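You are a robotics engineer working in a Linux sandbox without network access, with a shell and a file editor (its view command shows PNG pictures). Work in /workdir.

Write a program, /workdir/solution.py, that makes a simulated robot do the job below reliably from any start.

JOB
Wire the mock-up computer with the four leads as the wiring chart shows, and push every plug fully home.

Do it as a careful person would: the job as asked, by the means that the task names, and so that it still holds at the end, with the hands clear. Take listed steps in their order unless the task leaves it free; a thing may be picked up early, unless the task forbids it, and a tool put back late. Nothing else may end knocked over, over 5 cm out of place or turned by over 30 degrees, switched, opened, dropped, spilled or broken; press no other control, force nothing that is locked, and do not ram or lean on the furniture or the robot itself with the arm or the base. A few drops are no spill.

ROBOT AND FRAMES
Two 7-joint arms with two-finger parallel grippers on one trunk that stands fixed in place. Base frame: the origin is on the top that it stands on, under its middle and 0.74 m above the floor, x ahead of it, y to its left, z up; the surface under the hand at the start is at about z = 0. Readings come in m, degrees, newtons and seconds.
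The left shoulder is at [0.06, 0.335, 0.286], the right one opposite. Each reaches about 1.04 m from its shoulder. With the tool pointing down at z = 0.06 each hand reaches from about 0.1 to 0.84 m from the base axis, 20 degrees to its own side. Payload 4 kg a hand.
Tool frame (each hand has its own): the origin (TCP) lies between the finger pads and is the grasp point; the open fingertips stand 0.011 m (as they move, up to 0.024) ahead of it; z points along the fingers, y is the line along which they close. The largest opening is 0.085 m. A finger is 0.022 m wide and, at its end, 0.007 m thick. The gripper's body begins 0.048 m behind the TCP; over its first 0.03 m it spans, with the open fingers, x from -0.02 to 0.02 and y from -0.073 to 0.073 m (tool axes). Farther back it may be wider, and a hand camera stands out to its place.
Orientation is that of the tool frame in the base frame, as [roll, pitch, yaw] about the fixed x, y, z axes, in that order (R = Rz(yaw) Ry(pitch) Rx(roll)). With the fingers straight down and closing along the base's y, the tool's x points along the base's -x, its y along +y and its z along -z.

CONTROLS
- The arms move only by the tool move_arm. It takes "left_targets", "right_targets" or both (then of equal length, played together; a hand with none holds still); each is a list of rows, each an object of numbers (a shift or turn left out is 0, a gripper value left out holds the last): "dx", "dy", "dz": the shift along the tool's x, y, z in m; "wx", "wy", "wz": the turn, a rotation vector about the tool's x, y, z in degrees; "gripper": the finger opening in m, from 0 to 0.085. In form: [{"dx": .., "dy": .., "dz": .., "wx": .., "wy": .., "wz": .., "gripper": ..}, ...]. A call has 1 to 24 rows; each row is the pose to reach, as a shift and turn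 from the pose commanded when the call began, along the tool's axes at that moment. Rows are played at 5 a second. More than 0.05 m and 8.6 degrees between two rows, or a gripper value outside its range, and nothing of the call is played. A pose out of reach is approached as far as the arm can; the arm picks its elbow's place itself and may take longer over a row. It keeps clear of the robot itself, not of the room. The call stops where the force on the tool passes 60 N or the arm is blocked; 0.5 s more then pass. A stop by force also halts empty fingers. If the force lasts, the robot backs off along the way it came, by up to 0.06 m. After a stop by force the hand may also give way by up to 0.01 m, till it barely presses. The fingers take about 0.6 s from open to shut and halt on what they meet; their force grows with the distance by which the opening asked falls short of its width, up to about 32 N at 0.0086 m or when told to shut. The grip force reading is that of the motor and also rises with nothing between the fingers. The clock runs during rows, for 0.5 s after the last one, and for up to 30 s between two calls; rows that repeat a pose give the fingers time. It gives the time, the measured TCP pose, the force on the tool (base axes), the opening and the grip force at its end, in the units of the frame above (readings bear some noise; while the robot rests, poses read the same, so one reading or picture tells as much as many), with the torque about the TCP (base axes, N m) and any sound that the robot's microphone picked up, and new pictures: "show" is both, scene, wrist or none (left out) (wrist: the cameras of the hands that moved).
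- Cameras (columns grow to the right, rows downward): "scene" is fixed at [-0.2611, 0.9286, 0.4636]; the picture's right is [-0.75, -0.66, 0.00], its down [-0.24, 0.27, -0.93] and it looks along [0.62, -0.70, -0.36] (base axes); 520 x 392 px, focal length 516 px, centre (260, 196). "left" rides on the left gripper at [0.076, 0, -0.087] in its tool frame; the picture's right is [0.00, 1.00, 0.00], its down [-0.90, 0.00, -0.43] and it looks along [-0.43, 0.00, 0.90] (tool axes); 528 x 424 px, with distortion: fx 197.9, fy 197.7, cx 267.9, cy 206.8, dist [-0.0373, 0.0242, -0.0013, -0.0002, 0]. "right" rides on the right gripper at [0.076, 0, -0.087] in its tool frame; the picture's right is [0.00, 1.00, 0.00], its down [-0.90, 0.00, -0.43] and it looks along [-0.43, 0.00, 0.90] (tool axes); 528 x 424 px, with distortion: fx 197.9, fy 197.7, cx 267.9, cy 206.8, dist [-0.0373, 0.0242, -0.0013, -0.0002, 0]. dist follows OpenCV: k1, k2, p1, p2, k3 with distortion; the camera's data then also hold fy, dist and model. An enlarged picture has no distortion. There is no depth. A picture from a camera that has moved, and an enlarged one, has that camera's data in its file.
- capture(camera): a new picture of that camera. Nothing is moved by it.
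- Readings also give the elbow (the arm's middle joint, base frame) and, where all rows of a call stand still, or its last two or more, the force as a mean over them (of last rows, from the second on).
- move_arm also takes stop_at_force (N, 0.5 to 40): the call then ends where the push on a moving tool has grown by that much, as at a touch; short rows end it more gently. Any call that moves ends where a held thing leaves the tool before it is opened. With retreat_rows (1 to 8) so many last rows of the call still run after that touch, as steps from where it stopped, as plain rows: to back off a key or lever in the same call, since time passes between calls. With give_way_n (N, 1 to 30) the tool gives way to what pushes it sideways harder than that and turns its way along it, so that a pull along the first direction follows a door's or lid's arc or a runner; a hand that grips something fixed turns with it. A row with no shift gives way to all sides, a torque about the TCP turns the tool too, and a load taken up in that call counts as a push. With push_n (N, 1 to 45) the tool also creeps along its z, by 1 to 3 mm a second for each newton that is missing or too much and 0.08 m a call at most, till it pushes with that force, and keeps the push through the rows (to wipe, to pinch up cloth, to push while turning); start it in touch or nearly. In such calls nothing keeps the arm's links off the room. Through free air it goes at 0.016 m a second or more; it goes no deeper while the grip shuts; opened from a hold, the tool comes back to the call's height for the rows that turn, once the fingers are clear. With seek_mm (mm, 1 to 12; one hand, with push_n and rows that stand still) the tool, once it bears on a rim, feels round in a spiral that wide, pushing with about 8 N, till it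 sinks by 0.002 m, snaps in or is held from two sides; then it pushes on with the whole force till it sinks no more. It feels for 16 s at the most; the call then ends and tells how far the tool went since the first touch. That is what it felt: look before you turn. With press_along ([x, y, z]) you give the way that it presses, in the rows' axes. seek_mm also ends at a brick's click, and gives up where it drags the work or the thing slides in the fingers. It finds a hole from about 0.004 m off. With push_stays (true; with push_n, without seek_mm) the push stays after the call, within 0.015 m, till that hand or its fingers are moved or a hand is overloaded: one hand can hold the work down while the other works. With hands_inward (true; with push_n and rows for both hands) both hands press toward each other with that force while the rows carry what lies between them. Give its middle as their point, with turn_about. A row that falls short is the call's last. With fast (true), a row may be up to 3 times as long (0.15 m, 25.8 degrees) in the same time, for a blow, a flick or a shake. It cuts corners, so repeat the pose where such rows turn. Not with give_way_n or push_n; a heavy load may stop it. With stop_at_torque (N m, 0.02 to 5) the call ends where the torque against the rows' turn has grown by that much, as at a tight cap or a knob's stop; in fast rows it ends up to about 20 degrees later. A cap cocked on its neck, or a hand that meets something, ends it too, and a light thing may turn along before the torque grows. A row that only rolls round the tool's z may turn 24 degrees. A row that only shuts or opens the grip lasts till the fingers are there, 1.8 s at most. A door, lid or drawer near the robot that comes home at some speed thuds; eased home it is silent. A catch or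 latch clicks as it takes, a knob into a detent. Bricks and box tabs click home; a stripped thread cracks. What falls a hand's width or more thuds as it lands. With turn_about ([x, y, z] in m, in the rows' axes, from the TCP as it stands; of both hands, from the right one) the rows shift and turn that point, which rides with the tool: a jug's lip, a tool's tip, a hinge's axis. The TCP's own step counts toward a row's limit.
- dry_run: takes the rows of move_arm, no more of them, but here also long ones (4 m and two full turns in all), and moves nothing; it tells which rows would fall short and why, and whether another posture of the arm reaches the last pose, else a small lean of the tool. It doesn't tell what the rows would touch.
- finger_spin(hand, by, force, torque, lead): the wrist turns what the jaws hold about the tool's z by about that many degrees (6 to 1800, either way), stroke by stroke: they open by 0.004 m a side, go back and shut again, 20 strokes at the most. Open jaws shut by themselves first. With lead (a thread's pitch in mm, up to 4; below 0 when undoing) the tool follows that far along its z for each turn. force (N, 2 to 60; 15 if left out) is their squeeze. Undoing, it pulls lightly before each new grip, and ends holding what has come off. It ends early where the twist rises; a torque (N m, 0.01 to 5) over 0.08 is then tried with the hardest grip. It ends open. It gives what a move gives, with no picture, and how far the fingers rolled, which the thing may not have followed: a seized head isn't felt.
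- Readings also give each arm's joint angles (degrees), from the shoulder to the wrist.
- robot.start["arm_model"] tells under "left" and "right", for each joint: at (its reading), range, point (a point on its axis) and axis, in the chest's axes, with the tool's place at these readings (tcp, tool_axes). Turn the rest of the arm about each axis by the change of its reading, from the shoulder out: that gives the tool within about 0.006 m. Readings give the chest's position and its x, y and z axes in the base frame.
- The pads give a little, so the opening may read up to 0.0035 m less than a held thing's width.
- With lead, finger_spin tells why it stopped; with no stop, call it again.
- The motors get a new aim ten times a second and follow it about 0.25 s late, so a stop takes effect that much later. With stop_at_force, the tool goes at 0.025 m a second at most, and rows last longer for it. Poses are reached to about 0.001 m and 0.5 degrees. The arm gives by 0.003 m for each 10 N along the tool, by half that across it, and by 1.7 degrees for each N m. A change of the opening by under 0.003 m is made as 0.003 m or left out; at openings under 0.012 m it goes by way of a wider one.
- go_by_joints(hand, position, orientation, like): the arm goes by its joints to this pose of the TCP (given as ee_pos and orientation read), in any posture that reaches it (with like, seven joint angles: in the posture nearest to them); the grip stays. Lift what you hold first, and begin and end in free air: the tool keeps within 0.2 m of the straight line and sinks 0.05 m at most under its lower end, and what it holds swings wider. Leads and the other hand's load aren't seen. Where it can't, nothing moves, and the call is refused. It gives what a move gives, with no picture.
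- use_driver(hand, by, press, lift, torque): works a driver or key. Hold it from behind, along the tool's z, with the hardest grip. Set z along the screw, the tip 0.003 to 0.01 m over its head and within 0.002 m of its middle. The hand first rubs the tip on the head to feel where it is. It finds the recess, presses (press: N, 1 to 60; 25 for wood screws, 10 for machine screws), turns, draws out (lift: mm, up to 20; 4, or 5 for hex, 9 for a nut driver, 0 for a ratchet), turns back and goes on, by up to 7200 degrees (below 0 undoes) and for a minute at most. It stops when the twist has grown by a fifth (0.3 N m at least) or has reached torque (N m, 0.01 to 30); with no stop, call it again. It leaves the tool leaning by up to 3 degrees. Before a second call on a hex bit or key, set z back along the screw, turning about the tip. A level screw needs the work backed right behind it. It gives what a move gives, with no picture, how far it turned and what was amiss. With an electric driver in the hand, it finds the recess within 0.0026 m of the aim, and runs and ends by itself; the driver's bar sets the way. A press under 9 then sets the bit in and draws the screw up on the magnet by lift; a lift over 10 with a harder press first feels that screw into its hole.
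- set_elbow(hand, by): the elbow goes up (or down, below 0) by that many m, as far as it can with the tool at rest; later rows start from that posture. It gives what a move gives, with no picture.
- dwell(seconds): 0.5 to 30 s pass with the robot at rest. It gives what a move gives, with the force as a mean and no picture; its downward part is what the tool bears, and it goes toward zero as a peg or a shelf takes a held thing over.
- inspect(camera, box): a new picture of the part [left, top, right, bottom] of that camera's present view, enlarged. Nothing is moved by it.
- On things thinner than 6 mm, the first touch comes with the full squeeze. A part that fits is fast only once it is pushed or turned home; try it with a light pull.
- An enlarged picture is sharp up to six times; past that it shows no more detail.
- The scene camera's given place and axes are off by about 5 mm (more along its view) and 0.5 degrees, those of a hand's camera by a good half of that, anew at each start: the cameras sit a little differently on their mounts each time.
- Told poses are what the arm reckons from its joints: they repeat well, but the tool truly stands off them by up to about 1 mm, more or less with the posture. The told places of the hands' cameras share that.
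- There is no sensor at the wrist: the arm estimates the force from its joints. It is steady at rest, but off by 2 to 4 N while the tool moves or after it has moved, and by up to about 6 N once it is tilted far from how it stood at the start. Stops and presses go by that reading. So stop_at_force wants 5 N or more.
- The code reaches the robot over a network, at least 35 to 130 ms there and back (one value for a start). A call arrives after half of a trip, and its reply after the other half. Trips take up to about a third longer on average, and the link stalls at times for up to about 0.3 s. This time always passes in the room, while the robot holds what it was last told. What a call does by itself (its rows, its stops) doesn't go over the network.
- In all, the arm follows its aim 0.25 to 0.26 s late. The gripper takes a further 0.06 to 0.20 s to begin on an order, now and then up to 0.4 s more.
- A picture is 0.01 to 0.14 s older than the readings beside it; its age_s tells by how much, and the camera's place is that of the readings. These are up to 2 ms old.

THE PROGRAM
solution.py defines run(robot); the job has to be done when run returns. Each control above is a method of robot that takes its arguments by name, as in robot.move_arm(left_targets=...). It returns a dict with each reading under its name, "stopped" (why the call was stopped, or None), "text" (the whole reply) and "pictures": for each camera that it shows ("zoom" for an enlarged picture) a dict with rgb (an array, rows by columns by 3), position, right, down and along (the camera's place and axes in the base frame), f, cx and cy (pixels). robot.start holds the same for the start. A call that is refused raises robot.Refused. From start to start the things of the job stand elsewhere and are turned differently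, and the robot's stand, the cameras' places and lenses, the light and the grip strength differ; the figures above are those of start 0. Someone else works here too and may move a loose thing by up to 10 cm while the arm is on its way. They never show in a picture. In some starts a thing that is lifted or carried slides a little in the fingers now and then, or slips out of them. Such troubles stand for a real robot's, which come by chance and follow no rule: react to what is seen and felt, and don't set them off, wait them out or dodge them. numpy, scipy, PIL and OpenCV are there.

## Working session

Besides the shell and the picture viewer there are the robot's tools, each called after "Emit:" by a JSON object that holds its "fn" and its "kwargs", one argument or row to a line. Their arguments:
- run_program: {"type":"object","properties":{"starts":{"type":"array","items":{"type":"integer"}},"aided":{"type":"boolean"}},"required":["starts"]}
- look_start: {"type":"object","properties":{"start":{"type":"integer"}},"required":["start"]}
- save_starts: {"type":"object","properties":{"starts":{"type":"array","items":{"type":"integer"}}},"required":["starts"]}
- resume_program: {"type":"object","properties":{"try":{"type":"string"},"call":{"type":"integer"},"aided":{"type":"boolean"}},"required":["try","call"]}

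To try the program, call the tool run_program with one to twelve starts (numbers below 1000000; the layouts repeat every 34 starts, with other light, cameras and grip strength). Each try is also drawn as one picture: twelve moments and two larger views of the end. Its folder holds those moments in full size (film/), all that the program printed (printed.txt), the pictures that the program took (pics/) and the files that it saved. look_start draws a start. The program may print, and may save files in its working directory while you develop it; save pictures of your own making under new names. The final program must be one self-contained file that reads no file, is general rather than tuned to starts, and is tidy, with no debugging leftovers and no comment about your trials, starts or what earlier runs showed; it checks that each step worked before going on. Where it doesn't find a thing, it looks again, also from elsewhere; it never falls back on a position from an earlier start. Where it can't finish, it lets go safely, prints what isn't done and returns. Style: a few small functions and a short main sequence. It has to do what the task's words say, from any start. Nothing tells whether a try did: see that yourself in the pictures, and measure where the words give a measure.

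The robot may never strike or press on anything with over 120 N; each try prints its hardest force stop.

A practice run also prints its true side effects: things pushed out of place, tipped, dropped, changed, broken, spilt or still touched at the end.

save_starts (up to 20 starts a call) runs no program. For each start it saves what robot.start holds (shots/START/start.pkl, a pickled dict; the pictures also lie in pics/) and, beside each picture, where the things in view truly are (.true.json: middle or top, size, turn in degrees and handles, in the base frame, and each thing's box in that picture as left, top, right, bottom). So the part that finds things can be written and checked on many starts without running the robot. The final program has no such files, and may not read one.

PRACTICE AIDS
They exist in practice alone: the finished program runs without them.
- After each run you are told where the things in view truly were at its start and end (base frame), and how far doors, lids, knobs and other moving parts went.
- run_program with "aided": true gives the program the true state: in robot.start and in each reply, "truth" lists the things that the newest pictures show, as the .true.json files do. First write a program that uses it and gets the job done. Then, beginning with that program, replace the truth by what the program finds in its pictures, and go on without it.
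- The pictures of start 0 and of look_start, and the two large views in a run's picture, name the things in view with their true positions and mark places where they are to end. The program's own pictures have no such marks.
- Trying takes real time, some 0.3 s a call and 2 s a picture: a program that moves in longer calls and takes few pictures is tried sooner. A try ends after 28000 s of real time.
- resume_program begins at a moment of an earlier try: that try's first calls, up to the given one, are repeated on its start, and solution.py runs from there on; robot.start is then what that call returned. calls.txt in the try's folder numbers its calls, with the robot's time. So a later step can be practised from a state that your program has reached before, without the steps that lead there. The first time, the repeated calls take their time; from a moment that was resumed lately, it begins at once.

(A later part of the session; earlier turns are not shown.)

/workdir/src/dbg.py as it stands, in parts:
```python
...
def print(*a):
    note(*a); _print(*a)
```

View /workdir/runs/026_start6869/film.png

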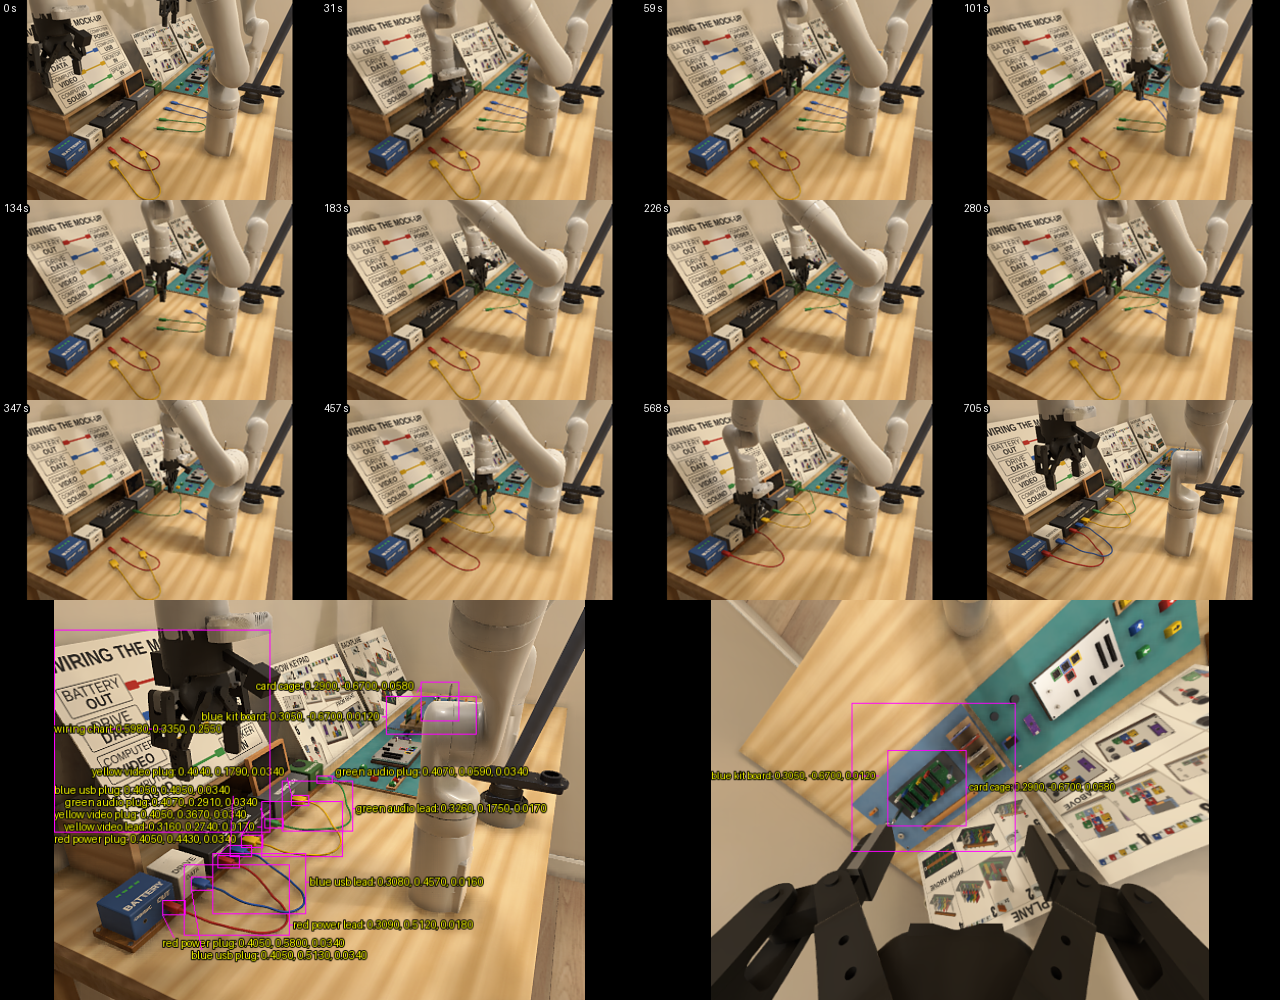

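```bash
cd /workdir && sed -n 420,740p solution.py
```

```text
        self.force = np.array(reply[self.side + '_ft_force'])
        self.opening = reply[self.side + '_gripper_width']
        self.joints = reply[self.side + '_joint angles']
        self.snapped = any(line.startswith('heard') and 'snap' in line for line in reply['text'].splitlines())
        self.stopped = reply.get('stopped') or ('short by' in reply['text'] and 'out of reach') or ''

    def play(self, poses, grip=None, **options):
        """Plays the poses as rows; tells whether it got through them."""
        for first in range(0, len(poses), 24):
            steps = [self.aim.inv() * pose for pose in poses[first:first + 24]]
            rows = [dict(zip(('dx', 'dy', 'dz', 'wx', 'wy', 'wz'),
                             np.r_[step.at, step.turn.as_rotvec(degrees=True)].tolist())) for step in steps]
            if grip is not None:
                rows[0]['gripper'] = float(grip)
            self.read(self.robot.move_arm(**{self.side + '_targets': rows}, **options))
            self.aim = self.pose if self.stopped else self.aim * steps[-1]
            if self.stopped:
                return False
        return True

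    def move(self, *goals, step=.03, hold=1, **options):
        """Goes through the goals on straight lines; tells whether it arrived."""
        poses = [self.aim]
        for goal in goals:
            start = poses[-1]
            shift, turn = goal.at - start.at, (goal.turn * start.turn.inv()).as_rotvec()
            count = int(max(np.linalg.norm(shift) / step, np.degrees(np.linalg.norm(turn)) / 7)) + 1
            poses += [Pose(start.at + part * shift, Rot.from_rotvec(part * turn) * start.turn)
                      for part in np.arange(1, count + 1) / count]
        played = self.play(poses[1:] + poses[-1:] * hold, **options)
        miss, self.aim = goals[-1].inv() * self.pose, self.pose
        return played and np.linalg.norm(miss.at) < 7 * MM and miss.turn.magnitude() < np.radians(4)

    def travel(self, goal, **options):
        """Goes to a pose in free air, or above it, and over the zone that is too near the shoulder."""
        start, shift, swing = self.aim, goal.at - self.aim.at, heading_of(goal) - heading_of(self.aim)
        lean = (rot('z', -swing) * goal.turn * start.turn.inv()).as_rotvec()
        way = [Pose(start.at + part * shift, rot('z', part * swing) * Rot.from_rotvec(part * lean) * start.turn)
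               for part in np.linspace(0, 1, 2 + int(max(np.linalg.norm(shift) / .06, abs(swing) / 90)))[1:]]
        return self.move(*[pose + headroom(pose) * Z for pose in way], **options)

    def squeeze(self, opening):
        self.play([self.aim] * 4, grip=opening)

    def take_posture(self):
        """Turns the wrist over: in that posture the arm reaches the whole rig."""
        for start, goal in product((.3, .2, .1), (.05, .12, -.02)):
            self.move(Pose([.33, start, .36], down()))
            try:
                self.read(self.robot.go_by_joints(hand=self.side, position=[.33, goal, .33],
                                                  orientation=[180, 0, 180], like=POSTURE))
            except self.robot.Refused:
                continue
            self.aim = self.pose
            return
        raise Setback('the arm found no way into its working posture')

    def look(self, box=None):
        if box is None:
            return View(self.robot.capture(camera=self.side)['pictures'][self.side], self.mount, self.wood)
        return View(self.robot.inspect(camera=self.side, box=box)['pictures']['zoom'], self.mount, self.wood)

    def look_at(self, point, radius):
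        """An enlarged picture of what lies within about that radius of the point."""
        camera = self.pose * self.camera
        right, below, along = camera.turn.as_matrix().T
        view = View(dict(self.lens, position=camera.at, right=right, down=below, along=along), self.mount)
        size = np.array(self.lens['rgb'].shape[1::-1])
        half = np.clip(radius * view.scale(point), 35, 200) * size / size[1]
        middle = np.clip(view.project(point), half, size - half)
        return self.look(np.r_[middle - half, middle + half].round().astype(int).tolist())


# ---------------------------------------------------------------- looking around

def find_rig(hand):
    """The rig's rough pose, from above."""
    for y in (.2, .35, .05):
        if not hand.travel(Pose([.38, y, .36], down())):
            continue
        view = hand.look()
        bench = lattice(span(.25, .34, .005), span(.07, .35, .005), 0)
        hand.wood = view.wood = np.median(sample(view.rgb, view.project(bench)), (0, 1))
        rig, fit = match_rig(view, [.43, .2, 0], (.14, .32), 4 * MM)
        if fit > .2:
            hand.travel(Pose(rig([-.09, 0, .27]), down()))
            rig, fit = match_rig(hand.look(), rig.at, (.025, .025), MM)
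        if fit > .3:
            yield rig


def measure_rig(hand):
    """The rig's exact pose from close views of its sockets, which also calibrate the camera."""
    stations = ((0, .10, .06), (-30, .05, .07), (30, .05, .07), (0, .01, .07))
    for rough in find_rig(hand):
        pictures = []
        for socket, (heading, back, up) in zip(SOCKET_Y, stations[:1] + stations * 2):
            middle = socket_pose(rough, socket).at
            hand.travel(Pose(middle, down(heading)) * Pose([back, 0, -up]))
            pictures.append(hand.look_at(middle, .03).picture)
        rig, mount, found = fit_rig(rough, pictures)
        if found >= 6:
            hand.mount = mount
            return rig
    raise Setback('the rig was not found')


def under_loop(colour, points, margin):
    """Whether points (rig's frame) lie in or by the loop that this lead makes once it is wired."""
    left, right = (SOCKET_Y[socket] for socket in LEADS[colour].sockets)
    across = np.abs(points[..., 1] - (left + right) / 2) / ((left - right) / 2 + margin)
    back = np.clip(-points[..., 0] - .04, 0, None) / (LEADS[colour].loop - .04 + margin)
    return across ** 1.7 + back ** 1.7 < 1


def grown(mask, cells):
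    return cv2.dilate(np.uint8(mask > .5), cv2.getStructuringElement(cv2.MORPH_ELLIPSE, (2 * cells + 1,) * 2))


def survey(hand, rig, shift):
    """Two views from above: of the bench's left half and of its right half."""
    views = []
    for side in (1, -1):
        station = Pose(rig(shift + [-.10, side * .17, .25]), down())
        if not hand.travel(station, grip=OPEN):
            hand.take_posture()
            hand.travel(station, grip=OPEN)
        views.append(hand.look_at(rig([-.15, side * .19, 0]), .2))
    return views


def looks_taken(view, rig, socket):
    """Whether the socket's colour shows where its plug would be."""
    body = lattice(span(-BODY, -.016, MM), span(-.003, .003, MM), 0)
    return view.shows(COLOUR_AT[socket], socket_pose(rig, socket)(body)).mean() > .4


class Bench:
    """A map of the leads in front of the rig, and the loose plugs in it (rig's frame)."""
    STEP = 2 * MM

    def __init__(self, views, rig, wired):
        self.rig, self.wired = rig, wired
        self.cells = lattice(span(-.35, -.012, self.STEP), span(-.42, .42, self.STEP), .006)
        self.maps = {colour: np.zeros(self.cells.shape[:2], np.float32) for colour in LEADS}
        points, left = rig(self.cells), self.cells[..., 1] > 0
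        for (view, half), colour in product(zip(views, (left, ~left)), LEADS):
            seen = view.shows(colour, points) * half
            for socket in wired & set(LEADS[colour].sockets):
                seen[in_line_with(view, colour, socket_pose(rig, socket), points, 4 * MM)] = 0
            self.maps[colour] += seen
        self.plugs = {colour: self.find_plugs(colour) for colour in LEADS}
        self.loose = [colour for colour in LEADS if len(self.empty(colour)) == 2]
        self.unfinished = [colour for colour in LEADS if len(self.empty(colour)) == 1] + self.loose

    def empty(self, colour):
        return [socket for socket in LEADS[colour].sockets if socket not in self.wired]

    def find_plugs(self, colour):
        wanted, plugs = len(self.empty(colour)), []
        if wanted:
            fit, heading = match_plug(self.maps[colour], self.STEP, LEADS[colour].width, span(-180, 170, 10))
            fit[self.cells[..., 0] > -.022] = 0
        while len(plugs) < wanted and fit.max() > .4:
            cell = np.unravel_index(fit.argmax(), fit.shape)
            plugs.append(plug_at(self.cells[cell], heading[cell]))
            for x in (-.015, -.03):
                fit[np.linalg.norm(self.cells - plugs[-1]([x, 0, 0]), axis=-1) < .014] = 0
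        return plugs

    def side_of(self, colour, plug):
        """A lead is bent like a hairpin: 1 for its left plug, -1 for its right one."""
        rest = [other.at for other in self.plugs[colour] if other is not plug] or self.cells[self.maps[colour] > .5]
        return 1 if plug.inv()(rest)[:, 1].mean() < 0 else -1

    def crosses(self, top, below):
        """Whether the one lead is seen to cut the other one in pieces."""
        _, pieces, sizes, _ = cv2.connectedComponentsWithStats(np.uint8(self.maps[below] > .5))
        _, joints = cv2.connectedComponents(grown(self.maps[top], 2) & grown(self.maps[below], 6))
        both = (pieces > 0) & (joints > 0) & (sizes[pieces, cv2.CC_STAT_AREA] >= 8)
        return len(set(zip(joints[both], pieces[both]))) > len(set(joints[both]))

    def in_the_way(self, colour):
        """The loose leads with a plug that this one would cover once it is wired."""
        return [other for other in self.loose if other != colour
                and any(under_loop(colour, plug(SPINE), .025).any() for plug in self.plugs[other])]

    def clutter(self, colours, points):
        """For each set of points, the share of them that those leads take up."""
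        taken = np.float32(sum(self.maps[colour] for colour in colours) + np.zeros(self.cells.shape[:2]))
        return sample(taken, (points - self.cells[0, 0])[..., 1::-1] / self.STEP).mean(1)

    def awkward(self, colour, spots, scatter=0.):
        """How awkward it is to pick a plug from each of those spots: near the robot, or among cables."""
        cost = sum(3 * np.clip(radius + scatter - np.linalg.norm(self.rig(spots) - foot, axis=1), 0, None)
                   for foot, radius in zip(FEET, (.26, .21, .21)))
        patch = lattice(span(-.06, .06, 3 * MM), span(-.06, .06, 3 * MM), 0).reshape(-1, 3)
        for radius in (.02, .03, .03 + scatter):
            disc = patch[np.linalg.norm(patch, axis=1) < radius]
            cost += self.clutter(set(LEADS) - {colour}, spots[:, None] + disc)
        return cost

    def other_end(self, colour, plug, side, socket):
        """Where a lead's second plug has to land while its first goes into that socket, and what that costs.

        There is no landing if it can as well stay where it lies."""
        seat = MIDDLE + SOCKET_Y[socket] * Y
        offsets = lattice(span(-.11, -.07, .01), span(.1, .2, .01), 0).reshape(-1, 3)
        spots = seat + offsets * [1, -side, 1]
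        cost = .2 + self.awkward(colour, spots, .015) + np.linalg.norm(offsets - [-.085, .12, 0], axis=1)
        options = [(cost.min(), plug_at(spots[cost.argmin()], 0))]
        crossed = any(self.crosses(other, colour) for other in self.loose if other != colour)
        for mate in self.plugs[colour]:
            way = seat - mate(MIDDLE)
            spread = min(side * way[1], side * mate.inv()(seat)[1] + .015)
            if mate is not plug and not crossed and spread > .04 and np.linalg.norm(way) < .26:
                options.append((self.awkward(colour, mate(MIDDLE)[None])[0] + abs(spread - .14) / 2, None))
        return min(options, key=lambda option: option[0])

    def covered(self, colour, spots):
        """A cost for those spots where the leads that are wired before this one will lie."""
        earlier = self.unfinished[:self.unfinished.index(colour)]
        return sum(weight * under_loop(other, spots, margin)
                   for other in earlier for margin, weight in ((.045, 1), (.06, .15), (.075, .1)))

    def free_spot(self, colour, plug, heading):
        """A pose nearby where that plug is easier to pick up."""
        lead, start = LEADS[colour], plug(MIDDLE)
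        spots = lattice(span(-.18, -.06, .01), span(-.27, .3, .01), lead.height / 2).reshape(-1, 3)
        cost = np.abs(np.linalg.norm(spots - start, axis=1) - .03)
        cost += self.awkward(colour, spots) + self.covered(colour, spots)
        for socket in self.wired & set(lead.sockets):
            way = spots - MIDDLE - SOCKET_Y[socket] * Y
            across = way[:, 1] * (-1 if socket == lead.sockets[0] else 1)
            cost += (np.linalg.norm(way, axis=1) > .24) + .1 * (across < 0) + .5 * (np.abs(across) < .05)
        return plug_at(spots[cost.argmin()], heading)

    def parking_spots(self, colour, side):
        """Poses for a lead's held plug and its other one where it lies clear of the robot and the other leads."""
        spots = lattice(span(-.24, -.06, .01), span(-.3, .3, .01), LEADS[colour].height / 2).reshape(-1, 3)
        place, choices = self.unfinished.index(colour), []
        far_back = -spots[:, 0] * (spots[:, 0] < -.12)
        held_cost = self.awkward(colour, spots) + self.covered(colour, spots) + .1 * far_back
        for heading, width in product((0, -25, 25, -50, 50, -75, 75), (.08, .12)):
            turn = rot('z', heading)
            mates = spots + turn.apply([-.03, -side * width, 0])
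            hairpin = lattice(span(-.17, .025, .005), -side * span(-.015, width + .02, .005), 0).reshape(-1, 3)
            area = spots[:, None] + turn.apply(hairpin)
            cost = abs(heading) / 300 + held_cost + self.awkward(colour, mates, .015) + self.covered(colour, mates)
            cost += np.minimum(.6, 30 * self.clutter(self.unfinished[:place], area))
            cost += 3 * self.clutter(self.unfinished[place + 1:], area)
            cost += 3 * ((np.abs(area[..., 1]) > .33) | (area[..., 0] > -.034)).any(1)
            for foot in FEET:
                cost += 3 * (np.linalg.norm(area - self.rig.inv()(foot), axis=-1) < .08).any(1)
            best = cost.argmin()
            choices.append((cost[best], plug_at(spots[best], heading), plug_at(mates[best], heading)))
        return min(choices, key=lambda choice: choice[0])[1:]


def look_closely(hand, colour, plug, least):
    """The plug's exact pose and the cables around it, from three views that it has to fit at least that well."""
    middle, views = plug([-.03, 0, 0]) * [1, 1, 0], []
    for station in ([-.02, .05, .2], [-.11, 0, .2], [-.02, -.05, .2]):
        hand.travel(Pose(middle + station - down().apply(hand.camera.at), down()))
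        views.append(hand.look_at(middle, .06))
    plug, fit = measure_plug(views, colour, plug(MIDDLE))
    if fit < least:
        raise Setback(f'the {colour} plug is not where it was seen')
    return plug, cable_points(views, colour, plug)


# ---------------------------------------------------------------- picking up and putting down

Grasp = namedtuple('Grasp', 'cost tool held width direct')


def hits_rig(rig, wired, tool, opening):
    """Whether the hand would touch the rig there, or on its way down a plug that is already wired."""
    corners = np.r_[lattice((-.011, .011), (-.007 - opening / 2, .007 + opening / 2), (FINGERTIP, -.01)).reshape(-1, 3),
                    lattice((-.02, .02), (-.06, .06), -.045).reshape(-1, 3),
                    lattice((-.04, .10), (-.04, .04), -.08).reshape(-1, 3)]
    tool = rig.inv() * tool
    x, _, z = tool(corners).T
    if ((x > -.016) & (z < .018) | (x > -.003) & (z < .067) | (x > .035) & (z < .14)).any():
        return True
    across = [SOCKET_Y[socket] + side * LEADS[COLOUR_AT[socket]].width / 2 for socket in wired for side in (1, -1)]
    x, y, z = tool.inv()(lattice(span(-.045, 0, .015), across, (.01, .025, .04)).reshape(-1, 3)).T
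    return ((np.abs(x) < .018) & (np.abs(y) < opening / 2 + .016 + .7 * np.clip(.012 - z, 0, None))).any()


def grasp_at(hold, width, about, lean, tilt, raised):
    """The tool's pose for a grip there, leaning along the plug and tilted across it."""
    on_body, slope = width > CABLE, np.radians(lean)
    depth = ((2.5 - 2 * raised) * MM if on_body else 6 * MM) - .011 * abs(np.sin(slope))
    back = np.clip(-.029 * np.tan(slope), 0, .009) * (about == 0)
    tool = hold * Pose([-back, 0, -depth], rot('x', tilt) * down(about, lean)) * Pose([0, 0, -FINGERTIP])
    tips = lattice((-.011, .011), (-.011 - width / 2, .011 + width / 2), FINGERTIP)
    return tool + Z * max(0, MM - tool(tips)[..., 2].min())


def plan_grasp(bench, colour, plug, cables, socket, by_cable):
    """The best grasp: on the body, fit for plugging in if possible, else on a free stretch of the cable."""
    lead, best, options = LEADS[colour], Grasp(np.inf, *[None] * 4), []
    quarters, roll = divmod(plug.angles()[0] + 45, 90)
    best_tilt = np.sign(roll - 45) * 12 * (abs(roll - 45) > 28)
    plug = Pose(plug.at, rot('xyz', plug.angles() * [0, 1, 1]))
    holds = [(plug * Pose(MIDDLE), lead.height if quarters % 2 else lead.width, 10 * by_cable)]
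    holds += [(hold, CABLE, 4 + .2 * index) for index, hold in enumerate(follow_cable(cables[colour], plug))]
    for (hold, width, cost), about, lean, tilt, raised in product(
            holds, (0, 180), range(-36, 37, 4), range(-12, 13, 4), (0, 1)):
        if width > CABLE or abs(tilt) < 5 and not raised:
            cost += about / 180 + .02 * abs(lean) + .1 * abs(tilt - best_tilt) + .3 * raised
            options.append((cost, hold, width, about, lean, tilt, raised))
    for cost, hold, width, about, lean, tilt, raised in sorted(options, key=lambda option: option[0]):
        if cost >= best.cost:
            break
        tool, opening = grasp_at(hold, width, about, lean, tilt, raised), width + 8 * MM
        if (not -165 < heading_of(tool) < min(100, 95 + 100 * tool.at[1]) or headroom(tool)
                or hits_rig(bench.rig, bench.wired, tool, opening)):
            continue
        held = tool.inv() * plug.turned('x', tilt)
```

```bash
cd /workdir && sed -n 740,1030p solution.py
```

```text
        held = tool.inv() * plug.turned('x', tilt)
        direct = (width == lead.width and about == 0 and -18 < lean < 10
                  and not headroom(tool_for(bench.rig, socket, held, STANDOFF)))
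        x, y, z = tool.inv()(np.concatenate([cables[c] for c in LEADS if width > CABLE or c != colour])).T
        touched = (np.abs(x) < .012) & (np.abs(y) < opening / 2 + 6 * MM) & (z < FINGERTIP + CABLE / 2)
        cost += .7 * touched.sum() + 2 * (not direct)
        if cost < best.cost:
            best = Grasp(cost, tool, held, width, direct)
    return best


def take(hand, grasp):
    """Grips the plug; tells where it sits in the tool's frame."""
    tool = grasp.tool
    above = tool + .015 * Z
    if not (hand.travel(tool + .09 * Z, grip=grasp.width + 8 * MM) and hand.move(above)):
        raise Setback('the hand did not get over the plug')
    for _ in range(2):
        hand.move(above)
        hand.move(tool, step=5 * MM, stop_at_force=8)
        if hand.pose.at[2] - tool.at[2] < 2.5 * MM:
            break
    else:
        raise Setback('something is in the way of the fingers')
    held = hand.pose.inv() * tool * grasp.held
    hand.squeeze(0)
    if not holding(hand, grasp.width):
        raise Setback('the fingers did not close on the plug')
    return Pose(held.at * [1, 0, 1] + grasp.held.at * Y, grasp.held.turn)


def holding(hand, width):
    return -3 * MM < hand.opening - width < 2.5 * MM


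def aloft(tool):
    """The tool so high above that pose that a lead hangs clear. Far from the shoulder it leans outward."""
    outward = (tool.at - SHOULDER) * [1, 1, 0]
    reach = np.linalg.norm(outward)
    lean = Rot.from_rotvec(np.cross(outward / reach, Z) * np.clip(100 * (reach - .42), 0, 25), degrees=True)
    return Pose([*tool.at[:2], .42], lean * down(heading_of(tool)))


def fly(hand, held, landing, side):
    """Lifts the whole lead by the held plug, lowers its other plug onto the landing, and lays it out sideways."""
    ahead = (hand.pose * held).turn.apply(X) * .06
    ahead[0] = max(ahead[0], .28 - hand.pose.at[0])
    top, high = aloft(hand.pose + ahead), aloft(landing * Pose([.073, -side * .012, 0]) * held.inv())
    low = landing * Pose([.05, side * .135, .055]) * held.inv()
    if not (hand.move(hand.pose + .07 * Z) and hand.move(top, stop_at_force=12)):
        raise Setback('the lead did not come free')
    if not (hand.travel(high, hold=6) and hand.move(high - .07 * Z, low + headroom(low) * Z, step=.02)):
        raise Setback('the lead did not get to its place')


def put_down(hand, spot, held, lift):
    """Carries what the hand holds to the spot, that far above the bench, and lowers it."""
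    tool = spot * held.inv()
    hand.move(Pose(hand.pose.at + Z * max(0, tool.at[2] + lift - hand.pose.at[2]), hand.pose.turn))
    hand.travel(tool + lift * Z)
    hand.move(tool + min(lift, .015) * Z)
    hand.move(tool + MM * Z, step=5 * MM, stop_at_force=8)


def let_go(hand):
    """Opens the fingers a little and rises clear."""
    hand.squeeze(min(OPEN, hand.opening + 8 * MM))
    hand.move(hand.pose + Z * np.clip(.13 - hand.pose.at[2], 0, None))


def park(hand, bench, colour, end, held):
    """Lays the whole lead down where it is in no other one's way."""
    spot, landing = bench.parking_spots(colour, end.side)
    fly(hand, held, bench.rig * landing, end.side)
    put_down(hand, bench.rig * spot, held, .05)


def set_aside(hand, bench, colour, end, held):
    """Moves a plug to where it can be picked up well: lifted by its body, or dragged by its cable."""
    lead, heading, lift, roll = LEADS[colour], end.plug.angles()[2], 4 * MM, 0
    if end.grasp.width > CABLE:
        backwards = held.turn.apply(X)[0] > 0
        heading, lift = 30 if backwards else np.clip(heading, -30, 30), .06
        roll = 40 * end.side * (end.grasp.width != lead.width)
    spot = bench.free_spot(colour, end.plug, heading) * Pose([0, 0, 7 * MM * bool(roll)], rot('x', roll))
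    put_down(hand, bench.rig * spot, held, lift)


# ---------------------------------------------------------------- plugging in

def tool_for(rig, socket, held, gap):
    """The tool's pose with the held plug's tip that far in front of the socket."""
    return socket_pose(rig, socket) * Pose([-gap - LEADS[COLOUR_AT[socket]].tip, 0, 0]) * held.inv()


def check_hold(hand, colour, held):
    """Where the plug sits in the fingers now. It may have slid, or sagged at its tail, which shows more of its tip."""
    if not holding(hand, LEADS[colour].width):
        raise Setback(f'the {colour} plug slipped out')
    expected, hidden = hand.pose * held, (-.0265, -.0015)
    view = hand.look_at(expected(MIDDLE), .028)
    level, _ = fit_plug([view], colour, expected, (2, 1.5, .3, .3, 1, 1.5), hidden)
    tip = find_tip(view, LEADS[colour], level)
    fits = [fit_plug([view], colour, expected.turned('y', -sag), (3, 1.5, 1, .3, 10, 1.5), hidden, [tip])
            for sag in (0, 25)]
    plug, fit = max(fits, key=lambda found: found[1] + .05 * (found is fits[0]))
    sag = -(expected.inv() * plug).angles()[1]
    if sag > 15 or fit < .5:
        raise Setback(f'the {colour} plug has slid in the fingers')
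    return hand.pose.inv() * (plug if sag > 4 else level)


def push(hand, touch, inward, tip):
    """Pushes the plug in from just before the touching pose; tells whether it went home.

    The arm gives under the load, so each step turns the tool back and yields to side forces."""
    home, side = False, np.zeros(3)
    for _ in range(24):
        turn = touch.turn * hand.pose.turn.inv() * hand.aim.turn
        if not hand.play([Pose(hand.aim.at + 2.5 * MM * inward + .2 * MM * side, turn)] * 2):
            break
        load, depth = -hand.force @ inward, (hand.pose.at - touch.at) @ inward
        side = (hand.force + load * inward) * (load > 5)
        home = hand.snapped or (-2 * MM < depth - tip < 3 * MM and load > 28)
        if home or load > (34 if depth > 2 * MM else 20) or depth > tip + 3 * MM:
            break
    hand.move(hand.pose)
    return home


def plug_in(hand, rig, socket, held):
    """Aims the held plug at the socket and pushes it home, feeling around the aim if it misses."""
    colour, inward = COLOUR_AT[socket], rig.turn.apply(X)
    for offset in ((0, 0), (0, 0), (0, 1.8), (0, -1.8), (1.5, 0), (-1.5, 0), (0, 3.6), (0, -3.6)):
        hand.move(tool_for(rig, socket, held, STANDOFF))
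        held = check_hold(hand, colour, held)
        if not hand.move(tool_for(rig, socket, held, .008)):
            raise Setback(f'the hand did not get to {socket}')
        middle = socket_pose(rig, socket).at
        found, fit = match_socket(hand.look_at(middle, .025), rig, socket, 2.5 * MM)
        touch = tool_for(rig, socket, held, 0) + (found - middle) * (fit > .8) + np.r_[0, offset] * MM
        hand.move(touch - 4 * MM * inward)
        hand.move(touch - 1.5 * MM * inward)
        if push(hand, touch, inward, LEADS[colour].tip):
            return
    raise Setback(f'the {colour} plug does not go into {socket}')


def plug_seen_in(hand, rig, socket):
    """The pose of the plug that sticks in that socket, if there is one."""
    colour, seat = COLOUR_AT[socket], socket_pose(rig, socket)
    for heading in (0, 20, -20):
        hand.travel(Pose(seat([-.025, 0, .085]), down(heading)), grip=.05)
        view = hand.look_at(seat(MIDDLE), .035)
        if not looks_taken(view, rig, socket):
            break
        for gap in (2 * MM, 9 * MM):
            plug, fit = fit_plug([view], colour, seat * Pose([-gap, 0, 0]), (4, 1, .3, 1, 2, 3), hidden=(-.012, 1))
            if fit > .6:
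                return plug
    return None


def is_home(hand, rig, socket):
    """Looks whether the socket's plug is fully home; one that stands out is pushed in again."""
    lead = LEADS[COLOUR_AT[socket]]
    for again in (True, True, True, False):
        plug = plug_seen_in(hand, rig, socket)
        if plug is None or (socket_pose(rig, socket).inv() * plug).at[0] > -1.6 * MM:
            return plug is not None
        if again:
            tool = plug * Pose([-.017, 0, .021], down(lean=-4))
            with suppress(Setback):
                held = take(hand, Grasp(0, tool, tool.inv() * plug, lead.width, True))
                if not push(hand, tool_for(rig, socket, held, 0), rig.turn.apply(X), lead.tip):
                    plug_in(hand, rig, socket, held)
            let_go(hand)
    return False


def connect(hand, bench, colour, end, held):
    """Takes the held plug to its socket, with the whole lead if that has to move, and plugs it in."""
    rig = bench.rig
    if end.landing:
        fly(hand, held, rig * end.landing, end.side)
    clear = hand.pose + Z * max(0, .1 - hand.pose.at[2])
    if not (hand.move(clear) and hand.travel(tool_for(rig, end.socket, held, STANDOFF) + .05 * Z)):
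        raise Setback(f'the {colour} plug did not get to {end.socket}')
    plug_in(hand, rig, end.socket, held)


# ---------------------------------------------------------------- the job

End = namedtuple('End', 'cost plug side socket landing grasp')


def look_around(hand, rig, wired, shift):
    """Maps the bench; a socket that doesn't look as expected gets a close look."""
    if hand.joints[1] < 0:
        hand.take_posture()
    views = survey(hand, rig, shift)
    for socket, y in SOCKET_Y.items():
        if looks_taken(views[y < 0], rig, socket) != (socket in wired):
            (wired.add if is_home(hand, rig, socket) else wired.discard)(socket)
    return Bench(views, rig, wired)


def next_lead(bench, parkings):
    """The lead to work on, and whether it only has to make way."""
    colour = min(bench.unfinished, key=lambda colour: (colour in bench.loose, bool(bench.in_the_way(colour))))
    blocking = [other for other in bench.in_the_way(colour) if parkings[other] < 3]
    return (blocking[-1], True) if blocking else (colour, False)


def choose_end(hand, bench, colour, attempt):
    """The lead's handiest plug, with its socket and a grasp. Each new attempt goes about it in another way."""
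    sockets, by_cable, ends, inspected = bench.empty(colour), attempt % 3 == 2, [], []
    for plug in bench.plugs[colour]:
        side = bench.side_of(colour, plug)
        socket = sockets[0 if side > 0 else -1]
        cost, landing = bench.other_end(colour, plug, side, socket) if colour in bench.loose else (0, None)
        ends.append(End(cost + bench.awkward(colour, plug(MIDDLE)[None])[0], plug, side, socket, landing, None))
    for end in sorted(ends, key=lambda end: end.cost, reverse=attempt % 2 == 1):
        plug, cables = look_closely(hand, colour, bench.rig * end.plug, least=.2 if by_cable else .45)
        grasp = plan_grasp(bench, colour, plug, cables, end.socket, by_cable)
        if grasp.tool is not None:
            inspected.append(end._replace(plug=bench.rig.inv() * plug, grasp=grasp))
        if grasp.cost < 1.5:
            break
    if not inspected:
        raise Setback(f'no {colour} plug is in sight and in reach')
    return min(inspected, key=lambda end: end.grasp.cost)


def work_on(hand, bench, colour, make_way, attempt):
    """One step for this lead: it is parked, or one of its plugs is laid ready or plugged in."""
    end = choose_end(hand, bench, colour, attempt)
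    step = connect if end.grasp.direct and not make_way else park if colour in bench.loose else set_aside
    held = take(hand, end.grasp)
    try:
        step(hand, bench, colour, end, held)
    except Setback:
        if hand.opening > 2 * MM and 'left the tool' not in hand.stopped:
            hand.move(hand.pose + X * min(0, -.06 - bench.rig.inv()(hand.pose.at)[0]))
            put_down(hand, bench.rig * bench.free_spot(colour, bench.rig.inv() * hand.pose * held, 0), held, .07)
        raise
    let_go(hand)
    if step is connect:
        if not is_home(hand, bench.rig, end.socket):
            raise Setback(f'the {colour} plug did not stay in {end.socket}')
        bench.wired.add(end.socket)


def wire(hand, rig, wired):
    """Works through the leads, looking anew before each step, and checks every plug at the end."""
    attempt, parkings = 0, Counter()
    shifts = np.array([(0, 0, 0), (-.05, .06, .03), (-.05, -.06, .03)])
    for _ in range(50):
        bench = look_around(hand, rig, wired, shifts[attempt % 3])
        try:
            if bench.unfinished:
                colour, make_way = next_lead(bench, parkings)
                work_on(hand, bench, colour, make_way, attempt)
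                parkings[colour] += make_way
            attempt = 0
        except Setback as setback:
            print(f'Trying again: {setback}.')
            attempt += 1
            let_go(hand)
        if len(wired) == len(SOCKET_Y):
            wired -= {socket for socket in sorted(wired, key=SOCKET_Y.get) if not is_home(hand, rig, socket)}
        if len(wired) == len(SOCKET_Y):
            return


def run(robot):
    hand, wired = Hand(robot, 'left'), set()
    try:
        Hand(robot, 'right').move(Pose([.25, -.5, .42], down(-40)))
        hand.take_posture()
        wire(hand, measure_rig(hand), wired)
    except (Setback, robot.Refused) as trouble:
        print(f'Giving up: {trouble}.')
        let_go(hand)
    hand.travel(Pose([.3, hand.pose.at[1], .3], down()), grip=OPEN)
    missing = [socket for socket in SOCKET_Y if socket not in wired]
    print('Not done: no plug is home in ' + ', '.join(missing) + '.' if missing else 'All eight plugs are home.')
```

```bash
cd /workdir && python - <<'E'
import os,re
used=sorted({int(re.search(r'start(\d+)',d).group(1)) for d in os.listdir('runs') if 'start' in d})
print(used)
done=[1001, 2417, 3530, 4648, 5752, 6869, 7983, 8094, 9105, 10226, 11347, 12468]
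print(sorted(s%34 for s in done))
rest=[l for l in range(34) if l not in {s%34 for s in done}]
print(rest)
print([34*(600+37*i)+l for i,l in enumerate(rest)])
E
ls runs/026_start6869
```

```text
[0, 1, 2, 3, 4, 7, 9, 12, 14, 15, 21, 24, 25, 33, 34, 35, 36, 37, 38, 39, 40, 41, 42, 43, 44, 45, 46, 47, 48, 49, 50, 51, 52, 53, 54, 55, 56, 57, 58, 59, 60, 61, 62, 63, 64, 65, 66, 67, 1001, 2417, 3530, 4648, 5752, 6869, 7983, 8094, 9105, 10226, 11347, 12468]
[1, 2, 3, 6, 15, 24, 24, 25, 26, 27, 27, 28]
[0, 4, 5, 7, 8, 9, 10, 11, 12, 13, 14, 16, 17, 18, 19, 20, 21, 22, 23, 29, 30, 31, 32, 33]
[20400, 21662, 22921, 24181, 25440, 26699, 27958, 29217, 30476, 31735, 32994, 34254, 35513, 36772, 38031, 39290, 40549, 41808, 43067, 44331, 45590, 46849, 48108, 49367]
calls.txt
film
film.png
pics
printed.txt
solution.py
```

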